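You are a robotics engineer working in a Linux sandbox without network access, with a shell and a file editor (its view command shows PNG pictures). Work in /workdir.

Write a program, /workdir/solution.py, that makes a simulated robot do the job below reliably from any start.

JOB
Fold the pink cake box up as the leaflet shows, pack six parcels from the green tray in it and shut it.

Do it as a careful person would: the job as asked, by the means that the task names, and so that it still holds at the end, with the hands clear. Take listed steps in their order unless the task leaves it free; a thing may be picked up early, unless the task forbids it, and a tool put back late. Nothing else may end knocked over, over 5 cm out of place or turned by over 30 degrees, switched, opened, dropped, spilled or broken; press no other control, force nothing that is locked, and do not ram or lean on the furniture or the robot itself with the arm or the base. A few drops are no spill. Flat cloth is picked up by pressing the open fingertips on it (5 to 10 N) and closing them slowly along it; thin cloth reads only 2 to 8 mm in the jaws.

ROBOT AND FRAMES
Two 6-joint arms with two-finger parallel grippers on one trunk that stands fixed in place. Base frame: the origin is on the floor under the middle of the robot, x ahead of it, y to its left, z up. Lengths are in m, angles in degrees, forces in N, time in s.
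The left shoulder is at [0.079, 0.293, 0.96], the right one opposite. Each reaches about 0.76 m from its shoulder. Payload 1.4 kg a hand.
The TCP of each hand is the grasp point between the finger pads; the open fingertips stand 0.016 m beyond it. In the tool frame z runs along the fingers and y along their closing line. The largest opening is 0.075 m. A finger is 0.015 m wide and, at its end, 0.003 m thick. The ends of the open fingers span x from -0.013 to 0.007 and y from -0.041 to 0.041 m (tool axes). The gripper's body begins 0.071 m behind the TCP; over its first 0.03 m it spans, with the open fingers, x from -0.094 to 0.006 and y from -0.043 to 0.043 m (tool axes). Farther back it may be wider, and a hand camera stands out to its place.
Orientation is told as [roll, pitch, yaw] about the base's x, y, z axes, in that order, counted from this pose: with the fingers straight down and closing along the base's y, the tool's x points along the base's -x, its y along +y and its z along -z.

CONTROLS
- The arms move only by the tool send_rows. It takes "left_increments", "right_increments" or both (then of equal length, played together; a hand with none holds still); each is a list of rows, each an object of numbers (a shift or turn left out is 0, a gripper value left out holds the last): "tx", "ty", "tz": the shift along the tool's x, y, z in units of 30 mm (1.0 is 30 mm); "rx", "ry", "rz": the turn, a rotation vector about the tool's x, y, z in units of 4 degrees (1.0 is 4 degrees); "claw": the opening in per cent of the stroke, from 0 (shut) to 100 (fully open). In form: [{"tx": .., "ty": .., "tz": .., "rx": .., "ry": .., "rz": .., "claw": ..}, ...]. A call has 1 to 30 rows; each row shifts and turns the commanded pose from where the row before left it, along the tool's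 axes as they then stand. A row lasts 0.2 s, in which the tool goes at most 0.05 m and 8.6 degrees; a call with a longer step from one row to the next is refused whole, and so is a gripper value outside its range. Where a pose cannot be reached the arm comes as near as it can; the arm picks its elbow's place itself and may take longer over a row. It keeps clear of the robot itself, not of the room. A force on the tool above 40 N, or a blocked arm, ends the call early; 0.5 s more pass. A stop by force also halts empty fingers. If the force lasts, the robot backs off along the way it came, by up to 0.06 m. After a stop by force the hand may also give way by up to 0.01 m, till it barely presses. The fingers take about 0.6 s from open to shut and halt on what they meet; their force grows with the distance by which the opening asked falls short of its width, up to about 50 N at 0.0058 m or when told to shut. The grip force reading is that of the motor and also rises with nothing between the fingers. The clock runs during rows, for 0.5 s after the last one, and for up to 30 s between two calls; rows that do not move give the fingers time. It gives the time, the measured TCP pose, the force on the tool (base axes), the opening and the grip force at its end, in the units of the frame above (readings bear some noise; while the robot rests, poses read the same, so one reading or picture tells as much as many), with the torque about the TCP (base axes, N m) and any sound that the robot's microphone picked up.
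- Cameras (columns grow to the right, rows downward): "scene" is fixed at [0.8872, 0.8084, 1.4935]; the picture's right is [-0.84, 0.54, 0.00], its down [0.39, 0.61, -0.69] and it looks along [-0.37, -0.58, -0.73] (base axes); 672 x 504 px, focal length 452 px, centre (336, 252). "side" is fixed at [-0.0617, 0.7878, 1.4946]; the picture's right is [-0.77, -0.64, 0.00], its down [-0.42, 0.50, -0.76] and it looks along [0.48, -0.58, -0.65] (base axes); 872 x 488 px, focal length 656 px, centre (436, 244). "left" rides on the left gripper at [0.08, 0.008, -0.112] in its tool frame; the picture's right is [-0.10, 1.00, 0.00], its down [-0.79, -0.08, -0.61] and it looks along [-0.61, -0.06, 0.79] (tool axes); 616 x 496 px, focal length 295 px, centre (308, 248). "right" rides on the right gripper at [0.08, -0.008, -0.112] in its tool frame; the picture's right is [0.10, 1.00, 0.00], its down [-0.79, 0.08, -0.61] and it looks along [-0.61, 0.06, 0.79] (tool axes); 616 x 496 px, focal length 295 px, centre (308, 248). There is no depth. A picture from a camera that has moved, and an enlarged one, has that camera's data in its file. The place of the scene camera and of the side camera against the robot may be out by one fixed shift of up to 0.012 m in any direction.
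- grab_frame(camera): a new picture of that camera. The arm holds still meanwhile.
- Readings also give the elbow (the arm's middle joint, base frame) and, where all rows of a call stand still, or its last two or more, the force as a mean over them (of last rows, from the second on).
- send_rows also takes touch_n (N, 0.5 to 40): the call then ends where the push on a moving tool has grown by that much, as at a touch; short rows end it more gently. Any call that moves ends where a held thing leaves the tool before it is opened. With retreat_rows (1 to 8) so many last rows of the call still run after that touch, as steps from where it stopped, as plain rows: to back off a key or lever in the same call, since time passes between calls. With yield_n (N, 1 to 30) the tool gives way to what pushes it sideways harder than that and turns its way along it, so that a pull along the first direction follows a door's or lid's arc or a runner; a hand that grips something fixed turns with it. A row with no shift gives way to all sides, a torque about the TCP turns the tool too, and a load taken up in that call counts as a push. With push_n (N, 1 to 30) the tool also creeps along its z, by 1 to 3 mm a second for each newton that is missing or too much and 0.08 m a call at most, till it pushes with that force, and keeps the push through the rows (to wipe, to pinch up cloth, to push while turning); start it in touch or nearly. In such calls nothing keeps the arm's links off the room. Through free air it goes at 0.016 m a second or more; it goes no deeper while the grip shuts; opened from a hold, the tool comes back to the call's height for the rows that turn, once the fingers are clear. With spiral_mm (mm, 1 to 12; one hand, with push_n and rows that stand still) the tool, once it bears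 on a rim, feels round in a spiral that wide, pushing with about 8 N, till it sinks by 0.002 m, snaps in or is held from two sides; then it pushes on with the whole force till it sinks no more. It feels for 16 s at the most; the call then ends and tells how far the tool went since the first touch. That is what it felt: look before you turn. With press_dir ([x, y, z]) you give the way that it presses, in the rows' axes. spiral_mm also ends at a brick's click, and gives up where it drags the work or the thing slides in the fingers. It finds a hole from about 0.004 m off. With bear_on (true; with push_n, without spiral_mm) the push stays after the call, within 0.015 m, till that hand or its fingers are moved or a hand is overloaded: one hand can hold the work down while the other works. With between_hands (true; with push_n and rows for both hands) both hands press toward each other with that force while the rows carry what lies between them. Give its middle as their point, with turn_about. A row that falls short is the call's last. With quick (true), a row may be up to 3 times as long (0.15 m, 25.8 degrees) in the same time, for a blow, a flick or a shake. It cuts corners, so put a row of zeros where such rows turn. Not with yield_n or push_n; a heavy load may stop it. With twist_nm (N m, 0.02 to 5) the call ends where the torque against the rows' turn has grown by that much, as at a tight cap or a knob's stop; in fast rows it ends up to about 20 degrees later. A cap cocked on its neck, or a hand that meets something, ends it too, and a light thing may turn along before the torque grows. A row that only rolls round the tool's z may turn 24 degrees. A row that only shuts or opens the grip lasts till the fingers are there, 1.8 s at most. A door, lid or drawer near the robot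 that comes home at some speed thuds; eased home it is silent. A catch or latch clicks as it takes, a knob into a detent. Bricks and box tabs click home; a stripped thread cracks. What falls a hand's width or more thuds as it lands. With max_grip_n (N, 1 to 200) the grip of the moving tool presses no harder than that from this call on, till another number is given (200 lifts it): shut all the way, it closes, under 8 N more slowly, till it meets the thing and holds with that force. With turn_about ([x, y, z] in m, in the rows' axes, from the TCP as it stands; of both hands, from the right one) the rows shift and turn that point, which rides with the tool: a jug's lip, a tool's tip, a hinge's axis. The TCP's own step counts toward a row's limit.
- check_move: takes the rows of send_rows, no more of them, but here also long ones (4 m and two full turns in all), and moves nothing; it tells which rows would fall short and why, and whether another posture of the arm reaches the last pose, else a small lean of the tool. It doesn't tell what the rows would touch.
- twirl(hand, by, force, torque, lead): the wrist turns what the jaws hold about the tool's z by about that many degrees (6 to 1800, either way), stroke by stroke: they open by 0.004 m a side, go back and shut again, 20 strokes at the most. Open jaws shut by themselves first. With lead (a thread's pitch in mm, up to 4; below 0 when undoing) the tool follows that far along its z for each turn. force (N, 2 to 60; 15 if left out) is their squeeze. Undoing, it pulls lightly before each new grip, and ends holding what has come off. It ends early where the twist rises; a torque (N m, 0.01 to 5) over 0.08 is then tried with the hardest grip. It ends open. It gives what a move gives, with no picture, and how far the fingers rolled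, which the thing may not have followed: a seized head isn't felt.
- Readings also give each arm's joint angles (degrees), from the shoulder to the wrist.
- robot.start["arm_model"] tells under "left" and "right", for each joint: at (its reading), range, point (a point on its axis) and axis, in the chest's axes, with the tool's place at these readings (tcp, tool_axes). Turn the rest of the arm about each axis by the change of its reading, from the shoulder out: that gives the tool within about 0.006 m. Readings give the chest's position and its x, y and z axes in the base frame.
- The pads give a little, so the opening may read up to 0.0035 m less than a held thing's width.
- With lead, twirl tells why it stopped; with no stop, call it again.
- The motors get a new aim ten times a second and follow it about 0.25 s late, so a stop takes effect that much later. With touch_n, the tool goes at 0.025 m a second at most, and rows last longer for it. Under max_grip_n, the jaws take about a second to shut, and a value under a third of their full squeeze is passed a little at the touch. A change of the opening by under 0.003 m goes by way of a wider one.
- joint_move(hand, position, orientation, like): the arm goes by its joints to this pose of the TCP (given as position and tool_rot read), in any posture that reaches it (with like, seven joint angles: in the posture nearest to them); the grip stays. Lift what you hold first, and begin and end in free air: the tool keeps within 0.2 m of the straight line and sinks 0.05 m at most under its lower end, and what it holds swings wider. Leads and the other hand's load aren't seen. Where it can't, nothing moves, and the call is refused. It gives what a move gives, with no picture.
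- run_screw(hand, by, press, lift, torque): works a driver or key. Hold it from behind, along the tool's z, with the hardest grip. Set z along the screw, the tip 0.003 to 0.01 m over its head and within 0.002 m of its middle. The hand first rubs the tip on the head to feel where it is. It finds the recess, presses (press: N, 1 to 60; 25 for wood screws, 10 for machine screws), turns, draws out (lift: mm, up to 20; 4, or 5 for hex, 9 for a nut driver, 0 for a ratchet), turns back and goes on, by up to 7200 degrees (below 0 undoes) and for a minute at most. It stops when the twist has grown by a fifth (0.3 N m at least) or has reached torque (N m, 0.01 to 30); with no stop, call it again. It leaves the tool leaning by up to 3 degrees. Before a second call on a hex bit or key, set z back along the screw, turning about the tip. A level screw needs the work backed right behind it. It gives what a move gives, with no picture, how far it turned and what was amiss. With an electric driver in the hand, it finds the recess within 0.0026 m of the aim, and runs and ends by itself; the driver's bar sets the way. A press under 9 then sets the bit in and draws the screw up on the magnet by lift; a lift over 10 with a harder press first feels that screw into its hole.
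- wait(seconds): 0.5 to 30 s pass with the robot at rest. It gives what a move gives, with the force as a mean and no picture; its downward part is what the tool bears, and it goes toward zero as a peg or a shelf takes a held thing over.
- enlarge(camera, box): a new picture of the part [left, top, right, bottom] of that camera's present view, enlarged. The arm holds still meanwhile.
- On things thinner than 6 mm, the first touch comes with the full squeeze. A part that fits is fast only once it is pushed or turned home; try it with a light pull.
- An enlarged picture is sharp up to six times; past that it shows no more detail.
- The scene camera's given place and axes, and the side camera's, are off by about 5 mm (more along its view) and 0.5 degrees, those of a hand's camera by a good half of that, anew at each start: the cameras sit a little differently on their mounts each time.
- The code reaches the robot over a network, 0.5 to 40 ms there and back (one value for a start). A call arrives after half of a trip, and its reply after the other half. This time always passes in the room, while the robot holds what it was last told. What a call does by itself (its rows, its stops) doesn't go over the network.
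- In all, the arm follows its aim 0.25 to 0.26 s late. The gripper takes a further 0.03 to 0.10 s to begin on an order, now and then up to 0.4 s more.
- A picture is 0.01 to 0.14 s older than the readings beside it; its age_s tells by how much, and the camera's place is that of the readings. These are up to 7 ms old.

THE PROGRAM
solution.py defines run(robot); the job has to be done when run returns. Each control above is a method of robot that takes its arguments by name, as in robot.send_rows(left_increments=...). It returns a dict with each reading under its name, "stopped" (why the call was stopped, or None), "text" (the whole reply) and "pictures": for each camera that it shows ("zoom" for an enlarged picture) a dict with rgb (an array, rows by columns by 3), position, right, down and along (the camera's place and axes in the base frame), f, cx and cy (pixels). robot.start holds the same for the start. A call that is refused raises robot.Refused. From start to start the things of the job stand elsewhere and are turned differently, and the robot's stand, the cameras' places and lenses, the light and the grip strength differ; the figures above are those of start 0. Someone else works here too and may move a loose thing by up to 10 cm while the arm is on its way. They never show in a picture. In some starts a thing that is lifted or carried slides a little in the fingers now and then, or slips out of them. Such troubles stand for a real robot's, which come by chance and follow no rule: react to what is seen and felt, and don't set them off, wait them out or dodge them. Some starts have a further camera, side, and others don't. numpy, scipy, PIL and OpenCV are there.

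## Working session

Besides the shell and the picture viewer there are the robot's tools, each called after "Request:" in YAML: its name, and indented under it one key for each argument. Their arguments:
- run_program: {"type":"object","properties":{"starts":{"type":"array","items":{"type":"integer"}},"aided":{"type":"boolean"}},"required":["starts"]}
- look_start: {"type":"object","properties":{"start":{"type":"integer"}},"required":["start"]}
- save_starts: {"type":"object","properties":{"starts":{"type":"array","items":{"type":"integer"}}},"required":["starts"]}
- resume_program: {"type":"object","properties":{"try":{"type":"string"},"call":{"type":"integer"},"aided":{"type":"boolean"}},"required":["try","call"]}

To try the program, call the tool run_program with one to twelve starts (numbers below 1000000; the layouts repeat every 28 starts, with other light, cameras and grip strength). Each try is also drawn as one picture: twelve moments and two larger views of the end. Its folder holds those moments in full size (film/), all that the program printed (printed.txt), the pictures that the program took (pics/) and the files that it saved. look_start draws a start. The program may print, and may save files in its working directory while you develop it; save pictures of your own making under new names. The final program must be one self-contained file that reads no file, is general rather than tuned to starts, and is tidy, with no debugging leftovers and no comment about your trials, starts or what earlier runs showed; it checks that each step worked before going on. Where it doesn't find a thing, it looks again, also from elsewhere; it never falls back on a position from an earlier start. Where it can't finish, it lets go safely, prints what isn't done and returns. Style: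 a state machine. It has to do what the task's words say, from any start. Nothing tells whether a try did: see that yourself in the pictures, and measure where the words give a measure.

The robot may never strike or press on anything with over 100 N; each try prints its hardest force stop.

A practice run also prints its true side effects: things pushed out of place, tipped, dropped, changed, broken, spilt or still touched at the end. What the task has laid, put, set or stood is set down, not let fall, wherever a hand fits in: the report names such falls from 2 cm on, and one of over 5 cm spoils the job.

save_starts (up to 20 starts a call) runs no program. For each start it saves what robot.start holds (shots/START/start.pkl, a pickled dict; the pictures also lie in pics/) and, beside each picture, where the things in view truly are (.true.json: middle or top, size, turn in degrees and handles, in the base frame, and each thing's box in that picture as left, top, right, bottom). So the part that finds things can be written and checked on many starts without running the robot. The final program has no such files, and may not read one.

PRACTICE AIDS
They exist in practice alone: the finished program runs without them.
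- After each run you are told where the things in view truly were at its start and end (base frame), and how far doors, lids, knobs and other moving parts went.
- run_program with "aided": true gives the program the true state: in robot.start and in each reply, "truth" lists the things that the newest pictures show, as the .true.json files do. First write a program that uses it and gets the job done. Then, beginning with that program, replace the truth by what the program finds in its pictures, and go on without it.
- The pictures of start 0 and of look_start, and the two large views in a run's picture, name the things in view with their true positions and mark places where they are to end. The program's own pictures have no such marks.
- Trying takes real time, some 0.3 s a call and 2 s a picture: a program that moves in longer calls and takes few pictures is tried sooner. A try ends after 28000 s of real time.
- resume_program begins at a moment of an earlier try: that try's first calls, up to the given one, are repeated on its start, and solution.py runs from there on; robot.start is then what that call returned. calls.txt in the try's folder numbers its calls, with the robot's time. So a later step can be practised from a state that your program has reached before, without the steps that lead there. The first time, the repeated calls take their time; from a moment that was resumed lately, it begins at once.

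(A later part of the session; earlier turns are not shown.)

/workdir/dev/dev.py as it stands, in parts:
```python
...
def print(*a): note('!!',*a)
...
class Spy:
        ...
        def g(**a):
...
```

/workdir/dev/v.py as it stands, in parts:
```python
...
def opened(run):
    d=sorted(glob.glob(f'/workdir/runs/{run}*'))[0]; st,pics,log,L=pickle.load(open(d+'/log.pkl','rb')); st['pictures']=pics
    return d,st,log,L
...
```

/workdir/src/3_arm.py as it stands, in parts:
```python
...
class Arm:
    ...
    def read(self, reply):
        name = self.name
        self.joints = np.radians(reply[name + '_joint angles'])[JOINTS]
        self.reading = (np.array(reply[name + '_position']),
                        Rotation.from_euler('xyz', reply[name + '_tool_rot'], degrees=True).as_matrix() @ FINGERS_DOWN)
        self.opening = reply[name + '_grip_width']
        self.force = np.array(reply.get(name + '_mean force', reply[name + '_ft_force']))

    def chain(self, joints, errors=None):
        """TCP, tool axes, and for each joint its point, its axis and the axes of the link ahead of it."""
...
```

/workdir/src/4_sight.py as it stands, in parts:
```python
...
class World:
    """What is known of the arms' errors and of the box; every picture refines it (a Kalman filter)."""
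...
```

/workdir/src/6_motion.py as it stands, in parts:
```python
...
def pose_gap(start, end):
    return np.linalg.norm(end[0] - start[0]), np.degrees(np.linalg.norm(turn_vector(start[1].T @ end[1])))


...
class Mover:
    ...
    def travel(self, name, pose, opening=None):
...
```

```bash
cd /workdir; cat > dev/drift.py <<'E'
__name__='x'
exec(open('/workdir/dev/v.py').read())
for run in sys.argv[1:]:
    d,st,log,L=opened(run); w=World(st); s={'left':'','right':''}; prev=None
    for e in log:
        r=e['reply']
        if r.get('stopped'):
            for h in s: s[h]+=' <%d%s%s>'%(e['n'],'F' if 'force' in r['stopped'] else 'L' if 'left the' in r['stopped'] else '?','*' if h+'_increments' in e['args'] else '')
        if e['call']=='joint_move': s[e['args']['hand']]+=' J'
        if e['call']=='send_rows' and e['where'][2][0]=='travel' and not r['stopped']:
            for h,a in w.arms.items():
                if h+'_increments' in e['args']:
                    a.read(r); g=pose_gap(a.chain(e['aims'][h])[:2],a.chain(a.joints)[:2]); s[h]+=' %.1f/%.0f'%(g[1],g[0]*1e3)
    print(run); print(' L',s['left'][:1500]); print(' R',s['right'][:1000])
E
python3 dev/drift.py 073_start28 073_start31 073_start35 073_start46 073_start43
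```

```text
073_start28
 L  0.9/2 1.3/4 1.1/1 2.0/4 1.1/3 1.1/4 0.7/2 1.0/3 1.2/3 0.9/1 <60L*> 1.5/3 1.1/4 1.1/4 0.9/2 0.5/2 0.5/1 1.5/5 1.0/1 1.9/6 0.2/6 1.8/3 <134L*> 2.7/10 2.7/3 1.9/8 2.3/4 2.0/2 2.0/3 3.0/3 2.4/9 2.1/9 2.0/9 2.1/3 3.1/7 1.9/4 3.3/5 2.9/5 2.2/10 2.0/6 2.8/5 2.3/8 2.2/1 2.7/5 2.3/8 3.1/2 1.9/7 3.0/4 2.2/9 3.2/2 2.1/7 3.3/6 2.1/6 2.9/2 2.0/8 3.1/1 2.1/10 3.3/5 2.2/7 3.3/5 2.1/8 3.2/4 1.9/7 3.4/1 2.3/7 3.5/4 2.1/7 2.1/9 3.1/2 2.2/8 3.4/2 2.2/8 3.5/4 2.0/6 3.6/2 2.2/7 3.6/5 2.2/7 3.3/2 2.1/8 3.3/2 2.3/9 3.5/3 1.9/7 3.4/2 2.1/9 3.5/5 2.1/8 3.6/0 2.2/7 3.3/6 2.1/8 2.2/10 3.1/2 3.0/6 2.7/5 2.2/6 3.7/6 2.4/9 3.6/3 2.3/8 3.3/2 2.3/8 3.5/2 2.2/10 3.5/5 2.1/9 3.5/3 2.4/7 3.6/3 2.3/9 3.8/2 2.5/7 3.5/5 2.5/8 3.5/3 2.4/8 3.6/3 2.2/6 2.9/6 2.7/5 3.5/9 2.8/6 2.2/7 3.7/4 2.3/6 3.8/4 2.5/8 3.7/6 5.2/37 3.1/6 1.8/11 2.9/6 3.0/6 2.7/6 2.2/10 3.6/5 2.2/9 3.8/3 2.1/10 3.7/6 2.3/8 3.8/2 2.3/7 3.6/3 2.5/11 3.9/5 2.4/9 3.7/1 2.5/8 4.0/5 2.5/10 3.9/3 2.5/8 3.7/3 2.5/11 4.0/4 2.4/11
 R  0.9/2 1.1/4 0.8/3 0.6/4 1.3/4 0.6/3 0.9/2 <60L> 0.8/3 0.7/4 <134L> 0.8/3 0.9/2 0.9/3 0.9/4 1.4/5 0.6/3 1.0/3 0.8/6 0.8/4 0.8/3 0.7/3 0.9/2 0.8/3 0.8/4 1.3/2 0.7/3 0.8/7
073_start31
 L  0.7/3 1.1/3 1.0/2 0.8/2 1.0/4 1.0/2 0.9/4 1.0/4 1.0/2 1.2/4 1.1/3 1.2/4 1.0/1 0.7/3 1.0/3 1.1/3 <112L*> 3.1/12 1.5/8 2.2/4 2.3/3 2.1/3 3.3/3 2.4/8 2.1/9 1.9/8 2.0/2 3.0/7 2.8/6 2.0/9 2.0/5 2.7/5 2.4/7 <282L*> 0.8/3 1.2/2 0.9/5 1.0/3 0.9/3 1.0/3 1.2/3 0.9/6 1.4/4 0.3/4 1.3/1 0.7/6 0.9/2 1.0/6 1.5/4 1.0/3 1.4/2 0.9/3 1.4/2 1.0/2 0.7/4 0.4/5 1.2/4 0.9/3 0.7/4 0.4/5 0.8/3 1.3/1 1.2/4 0.6/4 1.4/3 1.0/4 0.8/3 1.0/3 1.1/3 <590L> 1.3/2 1.2/3 1.2/3 1.1/2 1.0/2 <621L> 1.3/4 1.0/2 0.9/3 1.0/3 0.7/2 0.7/3 1.7/2 0.5/0 0.8/4 0.9/2 1.7/4 0.7/4 0.7/5 0.8/1 1.9/5 0.8/5 1.3/3 1.0/3 0.7/2 0.9/2 13.4/51 0.9/3 0.8/2 1.2/2 1.2/2 4.5/15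 1.5/4 0.9/1 1.1/5 1.2/5 0.7/1 1.3/2 2.1/5 1.1/3 0.9/2
 R  0.9/1 1.0/4 1.1/3 1.2/3 1.1/3 1.1/2 1.0/2 0.9/3 0.6/3 <112L> 0.9/4 0.6/4 1.0/3 0.7/3 0.8/4 1.1/2 1.1/4 0.5/2 1.0/4 0.5/2 0.9/4 1.1/2 <282L> 8.3/57 J 0.9/3 0.7/3 0.8/3 0.8/2 0.8/2 0.8/2 0.8/3 2.0/4 1.4/3 1.1/3 0.9/2 1.0/1 0.5/5 0.9/1 1.0/3 0.6/5 1.1/4 <590L*> 1.9/9 1.2/6 3.1/7 2.5/3 0.9/13 0.9/6 <621L*> 1.5/4 0.7/3 2.5/4 1.7/3 0.5/6 0.6/2 1.3/4 1.5/6 0.7/7 1.6/7 1.3/7 0.9/7 1.5/7 1.4/8 0.7/5 2.1/7 1.9/5 0.4/9 1.0/1 1.6/9
073_start35
 L  0.8/2 0.7/3 1.1/4 1.0/2 1.0/2 0.7/2 1.0/2 0.6/1 1.0/4 1.2/2 0.8/2 0.7/2 1.1/4 1.0/3 0.6/4 0.6/4 0.9/5 <107L*> 2.8/9 2.6/10 2.8/4 1.8/3 2.1/2 3.7/3 2.9/9 3.0/10 2.2/8 2.6/2 2.8/10 3.1/3 3.2/6 3.2/7 3.1/2 3.2/2 2.1/7 <288L*> 1.0/4 0.7/3 1.0/2 1.2/5 0.9/6 0.7/5 1.2/3 1.0/4 0.6/2 0.9/3 1.1/7 1.0/5 0.7/4 1.0/5 1.3/5 0.7/3 1.3/3 1.2/5 1.2/2 1.3/4 0.9/2 0.5/4 0.9/2 0.5/5 0.8/3 0.6/2 1.0/2 1.0/1 0.6/1 0.8/4 0.6/3 1.0/4 0.7/2 0.9/2 0.9/0 0.8/3 0.9/3 1.0/3 0.9/3 0.8/1 0.8/3 0.9/3
 R  0.6/1 0.9/3 1.0/3 1.2/5 0.9/3 1.0/3 1.0/2 0.8/3 1.0/4 <107L> 0.7/2 1.0/2 0.8/3 0.7/2 1.5/6 1.0/4 1.0/2 1.0/5 0.5/1 1.1/5 0.7/2 0.8/4 1.1/5 <288L> 1.0/3 J J J J J J J J J 0.8/2 1.0/4 0.7/3 0.6/4 0.7/6 0.7/3 0.5/4 0.4/3 0.6/5 0.5/6 0.7/5 0.6/4 0.9/6
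073_start46
 L  0.8/2 1.2/4 1.1/2 1.2/1 1.2/3 0.6/4 1.0/4 0.8/4 2.0/2 0.8/1 <61F*> 1.8/5 0.9/6 0.9/6 2.6/3 1.4/3 1.7/4 1.6/4 0.9/4 0.9/3 2.5/4 0.6/1 2.2/9 <144F*> 2.8/7 1.4/6 2.6/3 1.8/2 1.7/2 3.1/3 2.2/10 1.8/10 1.7/7 2.1/2 2.5/5 2.6/5 1.9/8 2.6/1 2.6/3 1.6/7 2.1/5 1.8/8 3.1/4 1.9/8 3.1/1 1.9/6 3.1/2 1.7/7 3.0/3 1.7/7 3.2/2 1.9/7 3.3/1 1.8/7 3.1/4 1.8/7 3.1/1 1.9/6 3.2/4 1.9/6 2.9/3 2.0/7 2.9/2 1.7/7 2.6/4 2.8/2 2.2/3 1.9/7 3.1/5 1.8/8 3.1/2 1.7/6 3.1/3 1.7/6 2.6/2 1.8/4 2.8/4 1.7/6 2.9/2 <595L*> <596L*> 0.7/2 0.6/2 1.1/5 1.3/4 1.1/5 1.1/3 1.1/3 0.8/4 0.5/4 0.7/2 1.2/1 1.2/3 1.1/2 0.8/1 1.0/2 0.9/2 0.9/2 1.6/5 1.0/2 0.9/2 1.1/4 1.1/3 0.5/4 0.8/4 1.1/5 0.6/3 0.8/5 1.0/4 0.4/5 2.3/2 1.6/3 0.7/7 0.3/1 2.2/5 1.0/5 0.7/5 0.3/1 2.1/5 1.0/5 0.9/3 1.1/4 1.1/3 1.8/4 1.0/4 0.6/5 1.6/5 1.0/4 0.9/4 1.5/5 1.4/5 0.3/5 1.7/4 0.8/4 0.8/4 1.5/5 1.3/5 0.5/5 1.5/4 1.2/4 0.8/5 1.4/4 1.2/5
 R  0.6/1 1.1/2 1.0/3 0.7/2 1.1/4 0.9/4 0.8/2 <61F> 1.0/2 0.7/3 0.8/3 1.0/2 <144F> 1.0/3 0.6/1 0.8/3 0.8/2 1.3/5 0.5/2 0.9/3 0.9/4 0.6/3 0.8/4 0.6/4 1.0/3 1.4/4 6.0/37 J 0.9/1 1.0/3 <595L> <596L*> 0.8/3 0.8/3 0.6/3 0.7/2 0.9/3 1.6/5 1.1/5 1.0/2 1.0/3 0.8/3 1.0/3 0.6/5 0.9/2 0.9/5 0.4/5 0.9/2 0.9/3 0.5/4 0.8/4 0.8/4 0.5/5 0.8/3 0.9/4 0.4/6 0.6/3 1.0/3 0.4/4 0.9/3 1.7/7 1.0/6 0.9/2 1.3/4 1.7/6 1.0/5 0.8/4 1.0/4 1.5/7 0.8/6 1.0/3 0.9/4 1.7/7 0.8/5 0.7/5
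073_start43
 L  0.9/3 0.6/2 0.9/2 1.3/4 0.8/2 0.6/3 1.2/4 0.7/4 0.7/2 0.6/4 1.2/1 0.8/3 1.8/2 0.8/2 0.8/2 0.7/2 1.0/1 0.7/4 1.0/4 0.8/2 <130F*> <133L*> 3.4/12 3.2/4 2.5/11 2.8/4 2.7/3 2.6/3 3.6/3 3.0/11 2.8/11 2.6/10 2.8/1 3.2/8 3.3/8 2.5/9 2.6/6 2.9/3 2.7/8 <317L*> <324L> <325L*> <326L*> 0.7/1 0.7/2 1.1/4 0.7/4 1.2/2 0.5/1 1.0/3 0.8/3 0.7/3 <402L*> 3.5/8 2.2/13 3.8/12 2.8/13 3.6/4 2.7/10 3.6/2 2.8/12 3.6/3 2.4/13 3.6/4 2.5/14 3.7/4 2.7/14 3.6/4 2.7/15 3.9/3 2.8/14 3.8/1 2.6/13 3.7/3 2.7/11 4.0/6 3.0/16 3.7/4 3.1/12 3.2/8 3.1/12 3.3/9 2.8/9 2.7/12 4.0/4 2.6/13 3.7/2 2.6/12 3.8/3 <633F*> 5.1/20 1.4/11 5.4/12 3.6/12 4.9/6 2.9/1 5.1/10 4.5/20 5.0/22 4.0/12 4.6/6 3.8/1 5.2/2 5.1/14 4.4/9 4.6/6 4.4/2 4.4/7 4.3/0 4.4/6 4.8/11 3.8/13 5.1/3 26.6/312 J 0.6/2 0.7/2 0.9/3 0.8/3 0.8/2 0.8/1 0.8/4 0.8/3 1.1/3 0.5/4 0.8/2 1.1/2 1.6/2 0.6/2 1.1/3 1.2/1 1.5/5 0.5/4 0.9/3 1.0/2 1.4/5 0.4/5 1.1/3 1.1/2 1.3/4 0.7/5 1.3/4 1.3/1 0.6/3
 R  0.7/3 0.7/4 1.2/4 0.6/2 0.8/5 0.9/4 0.8/2 0.9/4 0.8/3 <130F> <133L> 0.8/3 0.9/3 0.8/4 0.7/3 1.5/5 0.6/1 J 0.8/2 0.6/2 0.7/2 0.8/4 0.7/3 0.7/3 1.1/1 <317L> 0.8/2 <324L*> <325L*> <326L*> 0.6/3 <402L> <633F> 0.9/3 0.7/1 0.8/3 1.2/2 1.1/3 0.8/3 1.0/2 0.4/5 0.8/4 0.7/5 0.5/5 0.9/3 0.9/5 0.7/3 0.7/4 0.8/3 0.6/4 1.0/6 0.7/3 0.4/4 1.1/5 0.8/2 0.6/3 0.8/3 1.6/5 1.0/5 1.0/3 0.6/3 0.5/4
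```

```bash
cd /workdir
cat dev/ed.py; cat src/9z_job.py
```

```text
def sub(f,a,b,n=1):
    f='/workdir/'+f; s=open(f).read(); assert s.count(a)>=1,(f,a); assert n==0 or s.count(a)==1,('many',f,a); open(f,'w').write(s.replace(a,b))
def cut(f,a,b,new):
    f='/workdir/'+f; s=open(f).read(); i=s.index(a); j=s.index(b,i) if b else len(s); open(f,'w').write(s[:i]+new+s[j:])
def add(f,new): open('/workdir/'+f,'a').write(new)
S,F,M,FO,L,P,J,A='src/4_sight.py','src/5_finding.py','src/6_motion.py','src/7_folds.py','src/8_lid.py','src/9_parcels.py','src/9z_job.py','src/3_arm.py'


# ---------------------------------------------------------------- the job
PATIENCE = 6
EARS = ['near front ear', 'far front ear', 'far back ear', 'near back ear']
VIEWPOINTS = {'left': [mm(-90, 40, 280), mm(-110, 0, 210), mm(-40, 130, 210), mm(-40, -40, 190)],
              'right': [mm(-60, -170, 270), mm(-90, -130, 210), mm(0, -190, 200), mm(-40, -100, 190)]}
# What is left to do when a state does not get through.
STEPS = {'survey': 'find the box', 'calibrate': 'find the box', 'near_side': 'fold the side walls', 'far_side': 'fold the side walls',
         'ears': 'fold the ears in', 'front': 'fold the front wall', 'latch': 'lock the inner wall', 'lid_flaps': 'fold the lid\'s flaps',
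         'back': 'fold the back wall', 'count': 'pack the parcels', 'take': 'pack the parcels', 'put': 'pack the parcels',
         'shut': 'shut the lid'}


class Job:
    """The state machine: each state is a method that does a step, checks it and names the next state."""

    def __init__(self, robot):
        self.world = World(robot.start)
        self.mover = Mover(robot, self.world)
        self.state, self.interrupted, self.setbacks = 'survey', None, Counter()
        self.tray = self.hold = None
        self.turned_ears, self.waiting, self.packed = set(), [], set()

    def step(self):
        try:
            self.state = getattr(self, self.state)()
        except (Trouble, self.mover.robot.Refused) as trouble:
            if self.state in ('give_up', 'leave'):
                self.state = 'leave' if self.state == 'give_up' else 'done'
                return
            if self.state != 'recover':
                self.interrupted = self.state
            self.setbacks[self.interrupted] += 1
            self.state = 'recover' if self.setbacks[self.interrupted] <= PATIENCE else 'give_up'
            print(f'Trying to {STEPS[self.interrupted]}: {trouble}')

    # -------- finding things
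    def survey(self):
        """Find the blank, the tray and the table's edge roughly; at a second try, from other places."""
        world, mover, tries = self.world, self.mover, sum(self.setbacks.values())
        views = {camera: View(world, camera, picture) for camera, picture in mover.robot.start['pictures'].items()}
        if tries:
            for hand, y in (('left', 0.2), ('right', -0.2)):
                table = level_grid((0.3, y - 0.2), (0.65, y + 0.25), 0.1, TABLE).reshape(-1, 3)
                views[hand] = mover.peer(hand, np.array([0.3, y * (0.8 + 0.3 * (tries % 3)), TABLE + 0.36]), table)
            views['scene'] = mover.view('scene')
        own = [views[camera] for camera in ('scene', 'left', 'right')]
        (place, yaw, blank_match), (*self.tray, tray_match) = find_blank(own), find_tray(own)
        if min(blank_match, tray_match) < 0.5:
            raise Trouble('the blank or the tray is not to be seen')
        world.box_lie = *place[:2], yaw
        world.box_may_move(0.015, 4)
        world.study(views['scene'], 0, WIDE_REACHES)
        edge = find_table_edge([view for view in views.values() if view.arm is None], place)
        world.table_edge = place[0] - 0.14 if edge is None else edge
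        self.mark_tray()
        free = max(world.outline()[:, 0].max(), self.tray[0][0] + 0.15, 0.59) + 0.02
        leaning = about([0, 1, 0], 27)
        world.blocks['beyond'] = np.array([free, 0, TABLE]) + leaning @ [0.3, 0, 0], leaning, np.array([0.3, 1, 0.5])
        return 'calibrate'

    def mark_tray(self):
        place, yaw = self.tray
        self.world.blocks['tray'] = np.r_[place[:2], TABLE], about(UP, yaw), np.r_[TRAY[:2] / 2, 0.023]

    def calibrate(self):
        """Pictures of the flat blank in unlike postures tell how each arm differs from its readings."""
        world, mover = self.world, self.mover
        for hand, eyes in VIEWPOINTS.items():
            mover.park(OTHER[hand])
            tools, good = [], 0
            for eye in eyes:
                view = mover.peer(hand, world.box_place + eye, world.in_room(EDGE_PLACE[::8]), tools, STROKE)
                tools.append(mover.aim(hand)[1])
                if good < 2:
                    world.fit_fingertips(view)
                good += world.study(view, 0, WIDE_REACHES, max(7 - 4 * good, 0))
            if good < 3:
                raise Trouble(f'the {hand} hand does not see the blank well')
        self.see_tray()
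        mover.park('right')
        return 'near_side'

    def see_tray(self):
        view = self.peer_at('right', self.tray[0], 0.13)
        *tray, match = find_tray([view])
        if match > 0.6:
            self.tray = tray
        self.mark_tray()

    def peer_at(self, hand, middle, reach, unlike=()):
        """A picture of the table's top about a point."""
        targets = level_grid(middle[:2] - reach, middle[:2] + 1.1 * reach, reach / 2, TABLE).reshape(-1, 3)
        eye = np.r_[middle[:2] - 0.04 * unit((middle - self.world.arms[hand].points[0])[:2]), TABLE + 0.17 + reach]
        return self.mover.peer(hand, eye, targets, unlike)

    def find_box(self):
        """Look where the box was; if it is not there, where the scene camera shows the most pink."""
        world, mover, tools = self.world, self.mover, []
        for height in (0.3, 0.36, 0.33, 0.42):
            view = mover.peer('left', world.in_room([-0.08, 0.04, height]), world.outline(), tools)
            tools.append(mover.aim('left')[1])
            if world.study(view, 0.12):
                return
            if len(tools) == 2:
                mover.park('left')
                world.search_table(mover.view('scene'))
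        raise Trouble('the box is not to be found')

    # -------- folding
    @property
    def working_x(self):
        return max(0.4, self.world.table_edge + 0.093)

    def misplaced(self, goal, distance, degrees):
        return lies_apart(self.world.box_lie, goal, distance, degrees) or self.world.box_lie[0] < self.world.table_edge + 0.078

    def square_up(self):
        """Bring the box to where both arms work on it best; after a setback, to a slightly different place."""
        world, setbacks = self.world, self.setbacks[self.state]
        goal = np.array([0.4, 0.22, -8]) + (self.working_x - 0.4) * np.array([1, 0.4, -120])
        goal = clear_of_tray(world, goal + (setbacks > 1) * np.array([0, 0.015, 6 * (-1) ** setbacks]), 0.04)
        if self.misplaced(goal, *((0.012, 4) if setbacks > 1 else (0.02, 6))):
            self.mover.park('right')
            slide_box(self.mover, goal)

    def draw_near(self):
        """The same for a blank that has no wall yet to be taken by."""
        for _ in range(4):
            _, y, yaw = self.world.box_lie
            goal = clear_of_tray(self.world, np.array([self.working_x, np.clip(y, 0.2, 0.3), yaw]), 0.02)
            if self.misplaced(goal, 0.025, 5):
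                drag_blank(self.mover, goal)

    def near_side(self):
        self.raise_side('near', self.draw_near)
        return 'far_side'

    def far_side(self):
        self.raise_side('far', self.square_up)
        return 'ears'

    def raise_side(self, wall, place_box):
        """A side wall that leans outward would hold its ears too high for the front wall to close over them."""
        world = self.world
        for _ in range(8):
            if world.angles[wall] >= 84:
                return world.expect(wall, world.angles[wall], 2)
            if wall == 'far' or world.angles[wall] < 8:
                place_box()
            if world.angles[wall] < 36:
                nip(self.mover, wall, fold_for(81))
            else:
                crease_wall(self.mover, wall, 21 if world.angles[wall] < 72 else 24)
        raise Trouble(f'the {wall} wall does not stay upright')

    def ears(self):
        for ear in EARS * 3:
            if ear not in self.turned_ears:
                self.square_up()
                turn_ear(self.mover, ear)
                if self.world.angles[ear] > 72:
                    self.turned_ears.add(ear)
        if len(self.turned_ears) < len(EARS):
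            raise Trouble('an ear does not stay in')
        for ear in EARS:
            self.world.expect(ear, self.world.angles[ear], 2)
        return 'front'

    def front(self):
        """Raise the edge of the inner wall, and lift the whole front by it."""
        world, mover = self.world, self.mover
        if world.angles['front'] < 30:
            self.square_up()
            if world.angles['front'] < 6:
                fold_flap(mover, 'inner', 40, 8)
            lift_front(mover)
        if world.angles['front'] < 30:
            raise Trouble('the front does not stay up')
        return 'latch'

    def latch(self):
        """Each of the two tabs clicks as it goes home; a front that stands by itself is trusted only after more tries."""
        world, mover = self.world, self.mover
        if world.angles['front'] < 30:
            return 'front'
        if world.angles['front'] < 84:
            mover.clicks = 0
        if mover.clicks < 2:
            if self.setbacks['latch']:
                self.square_up()
            try:
                comb = roll_front(mover, propping_steps if world.angles['rim'] + world.angles['inner'] > 70 else rolling_steps)
                press_rim(mover, comb)
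                mover.park('right')
                release_front(mover, comb.section)
            finally:
                world.loosen_together(('front', 'rim', 'inner'), FRONT_SHAPES)
            mover.look('left')
        if world.angles['front'] < 84 or mover.clicks < 2 and self.setbacks['latch'] < 2:
            raise Trouble('the tabs are not in their slots')
        for hinge, angle in zip(('front', 'rim', 'inner'), LATCHED):
            world.expect(hinge, angle, 1)
        return 'lid_flaps'

    def lid_flaps(self):
        for hinge, rest, least in (('near wing', 94, 88), ('far wing', 94, 88), ('tuck', 64, 45)):
            self.square_up()
            fold_flap(self.mover, hinge, rest, least)
        return 'back'

    def back(self):
        world, mover = self.world, self.mover
        self.square_up()
        if lid_slope(world) < 11:
            lift_lid(mover)
        if lid_slope(world) < 11:
            raise Trouble('the lid does not stay off the table')
        raise_back(mover)
        self.find_box()
        if world.angles['back'] < 30:
            raise Trouble('the back wall does not stay up')
        world.expect('back', world.angles['back'], 3)
        return 'count'

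    # -------- packing
    def level_at(self, place):
        """The height of the middle of a parcel that lies here: in the box, on the tray or on the bare table."""
        on_tray = (np.abs((place - self.tray[0]) @ about(UP, self.tray[1]))[:2] < TRAY[:2] / 2).all()
        return np.r_[place[:2], PARCEL_LEVEL if on_tray or self.in_box(place) else TABLE + PARCEL[2] / 2]

    def in_box(self, place):
        return (np.abs(self.world.in_box(place)[:2]) < 0.09).all()

    def spot(self, k):
        return Parcel(self.level_at(self.world.in_room(SPOTS[k])), self.world.box_lie[2] + 90)

    def mark_parcels(self, but=None):
        world = self.world
        others = [self.spot(k) for k in self.packed] + [parcel for parcel in self.waiting if parcel is not but]
        world.blocks = {'beyond': world.blocks['beyond'], **dict(enumerate(map(parcel_block, others)))}

    def count(self):
        """Find the six parcels: those that were set down on their spots in the box are packed, the others wait."""
        world, mover, found = self.world, self.mover, []
        places = [('right', self.tray[0], 0.15), ('right', (2 * self.tray[0] + world.in_room(RELAY)) / 3, 0.2),
                  ('left', world.in_room(RELAY / 2), 0.15), ('left', world.box_place, 0.08)]
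        if self.packed:
            places.insert(0, places.pop())
        tools = {'left': [], 'right': []}
        for hand, middle, reach in places * 2:
            mover.park(OTHER[hand])
            view = self.peer_at(hand, middle, reach, tools[hand])
            tools[hand].append(mover.aim(hand)[1])
            found += find_parcels(view, np.r_[middle[:2], PARCEL_LEVEL], reach + 0.06)
            found.sort(key=lambda sighting: -sighting[2])
            found = [one for k, one in enumerate(found) if all(np.linalg.norm(one[0] - other[0]) > 0.028 for other in found[:k])]
            if sum(quality > 0.85 for *_, quality in found) >= len(SPOTS):
                break
        self.waiting = [Parcel(self.level_at(place), yaw) for place, yaw, _ in found[:len(SPOTS)]]
        for k in list(self.packed):
            there = [parcel for parcel in self.waiting if np.linalg.norm(parcel.place - self.spot(k).place) < 0.02]
            self.waiting = [parcel for parcel in self.waiting if not any(parcel is other for other in there)]
            if not there and len(found) >= len(SPOTS):
                self.packed.remove(k)
        if len(self.packed) == len(SPOTS):
            return 'shut'
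        if not self.waiting:
            raise Trouble('a parcel is not to be found')
        return 'take'

    def goal_for(self, hold):
        """Where a hand sets its parcel down: the left one in the box, the right one within the left one's reach."""
        world = self.world
        if hold.hand == 'left':
            free = [k for k in range(len(SPOTS)) if k not in self.packed]
            return next((self.spot(k) for k in free if plan_put(world, self.spot(k), Hold('left', 0, 0, False), 0)), self.spot(free[0]))
        place = self.level_at(world.in_room(RELAY))
        away = place - world.arms['right'].points[0]
        return Parcel(place, np.degrees(np.arctan2(away[1], away[0])) + 90 * hold.lengthwise)

    def take(self):
        """The left hand takes a parcel that it reaches with ease; else the right one fetches one for it."""
        world = self.world
        self.waiting.sort(key=lambda parcel: np.linalg.norm(parcel.place - world.box_place))
        for (hand, reach, pivot), parcel in product((('left', 0.5, 12), ('right', 0.8, 24), ('left', 0.65, 24)), self.waiting):
            self.mark_parcels(parcel)
            near = np.linalg.norm((parcel.place - world.arms[hand].points[1])[:2]) < reach
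            if near and (hold := plan_hold(world, hand, parcel, self.goal_for, pivot)):
                self.mover.park(OTHER[hand])
                self.waiting = [other for other in self.waiting if other is not parcel]
                take_parcel(self.mover, parcel, hold)
                self.hold = hold
                return 'put'
        raise Trouble('no parcel can be taken')

    def put(self):
        world, mover, hold = self.world, self.mover, self.hold
        self.mark_parcels()
        goal = self.goal_for(hold)
        put_parcel(mover, goal, hold)
        self.hold = None
        if hold.hand == 'right':
            self.waiting.append(goal)
            return 'take'
        self.packed.add(min(range(len(SPOTS)), key=lambda k: np.linalg.norm(self.spot(k).place - goal.place)))
        return 'take' if self.waiting and len(self.packed) < len(SPOTS) else 'count'

    # -------- shutting, and leaving off
    def shut(self):
        world, mover = self.world, self.mover
        self.mark_tray()
        mover.park('right')
        shut_lid(mover, 112 if self.setbacks['shut'] else 105)
        mover.park('right')
        world.loosen_together(('back', 'lid', 'tuck'), LID_SHAPES)
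        self.find_box()
        if world.angles['back'] + world.angles['lid'] < 176:
            raise Trouble('the lid does not stay down')
        return 'leave'

    def recover(self):
        """Let go, find the box again and take up the step that was interrupted."""
        mover = self.mover
        if self.hold and not has_parcel(mover, self.hold.hand):
            self.hold = None
        for hand in ('right', 'left'):
            mover.let_go(hand, bool(self.hold) and self.hold.hand == hand)
        if self.interrupted in ('survey', 'calibrate'):
            return 'survey'
        mover.withdraw()
        self.find_box()
        if self.interrupted in ('take', 'put'):
            return 'put' if self.hold else 'count'
        return self.interrupted

    def give_up(self):
        steps = list(dict.fromkeys(STEPS.values()))
        print('Not done:', ', '.join(steps[steps.index(STEPS[self.interrupted]):]))
        if self.hold:
            hand, pose = self.hold.hand, self.mover.aim(self.hold.hand)
            self.mover.play({hand: self.mover.along_lines(hand, [raised(pose, TABLE + 0.015 - pose[0][2])])}, touch_n=12)
        return 'leave'

    def leave(self):
        for hand in ('right', 'left'):
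            self.mover.let_go(hand)
            self.mover.park(hand, STROKE)
        return 'done'


def run(robot):
    job = Job(robot)
    while job.state != 'done':
        job.step()
```

```bash
cd /workdir; grep -v "  see s" runs/073_start36/log.txt | sed -n '/STATE latch/,$p' | cut -c1-150 | head -50
```

```text
286 STATE latch t=496 [431 242  -9] nea=83 rim=6 inn=12 fro=42 nfe=89 nbe=89 fbe=84
289   see l pin 0.64,0.64/121  d [-1 -2  0] e [3 2 0] fro=42(42)
293   see r roll_front 0.91/104  d [-3  3  1] e [0 4 1] fro=43
303   see l roll_front 0.91/119  d [ 4 -4  0] e [4 0 0] inn=20(31) ffe=90(96) nfe=90(97)
334 heard click, click press_rim<latch
339   see l latch 0.46,0.52/164  d [ 5 -4  1] e [8 0 0] fro=90(89) rim=84(86) inn=96(94)
340 STATE lid_flaps t=566 [435 238  -9] nea=89 far=90 rim=86 inn=94 fro=89 nfe=90 ffe=90 nbe=89
343   see l nip 0.81,0.81/89  d [-1  2  0] e [5 3 1]
352   see l look_across 0.92/118  d [-1  2  1] e [8 4 1] nw=2(0)
356   see l nip 0.81,0.81/88  d [ 1 -2  0] e [5 1 1] nw=3(0)
365   see l look_across 0.91/118  d [-2  2  0] e [4 4 0] nw=1(0)
369   see l nip 0.79,0.78/89  d [ 1 -2  0] e [5 2 0] nw=3(0)
378   see l look_across 0.94/119  d [-2  2  1] e [5 3 1] nw=2(0)
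382   see l nip 0.63,0.75/89  d [ 1 -2  0] e [5 1 1] nw=4(0)
390   see l look_across 0.97/119  d [-3  3  1] e [4 3 1] nw=2(0)
394   see l nip 0.74,0.74/82  d [ 2 -3  0] e [6 0 1] nw=6(0)
405   see l look_across 0.80,0.81/96  d [-4  1  1] e [5 3 0] nw=5(0)
409   see l nip 0.84/83  d [ 1 -1  0] e [4 2 0] nw=3(0)
418   see l look_across 0.92/116  d [-2  0  1] e [5 3 0] nw=2(0)
422   see l nip 0.82,0.82/82  d [ 1 -1  0] e [6 2 0] nw=3(0)
431   see l look_across 0.52,0.97/116  d [-6  0  1] e [2 2 0] nw=-1(-2)
435   see l nip 0.75,0.77/81  d [1 0 0] e [5 2 1] nw=-1(-2)
444   see l look_across 0.51,0.99/116  d [-5  0  1] e [3 3 1] nw=-1(-2)
448   see l nip 0.79,0.78/76  d [ 1 -1  0] e [5 2 1] nw=-2(-2)
456   see l look_across 1.00/123  d [-2 -1  1] e [5 2 1] nw=-1(-2)
460   see l nip 0.77,0.78/79  d [ 3 -1  0] e [7 1 1] nw=2(-2)
469   see l look_across 0.47,1.00/119  d [-5 -2  1] e [4 1 0] nw=-2(-2)
473   see l nip 0.78,0.78/79  d [2 0 0] e [6 1 0] nw=-2(-2)
477 heard thud nip<fold_flap<lid_flaps
482   see l look_across 0.02,0.02/121 BAD d [0 0 0] e [ 311 -193 -166] nw=18
482 !! Trying to fold the lid's flaps: the box is not where it was
482 STATE recover t=778 [412 235   1] 
485   see l find_box 0.09,0.08,0.05/223 BAD d [0 0 0] e [ 311 -193 -166] nw=18
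488   see l find_box 0.09,0.10,0.11/171 BAD d [0 0 0] e [ 311 -193 -166] nw=18
490 !! Trying to fold the lid's flaps: the left hand finds no place to look from
490 STATE recover t=791 [ 44 -59 -47] 
490 !! Trying to fold the lid's flaps: the left hand finds no place to look from
490 STATE recover t=791 [ 44 -59 -47] 
490 !! Trying to fold the lid's flaps: the left hand finds no place to look from
490 STATE recover t=791 [ 44 -59 -47] 
490 !! Trying to fold the lid's flaps: the left hand finds no place to look from
490 STATE recover t=791 [ 44 -59 -47] 
490 !! Trying to fold the lid's flaps: the left hand finds no place to look from
490 END recover t=791
```

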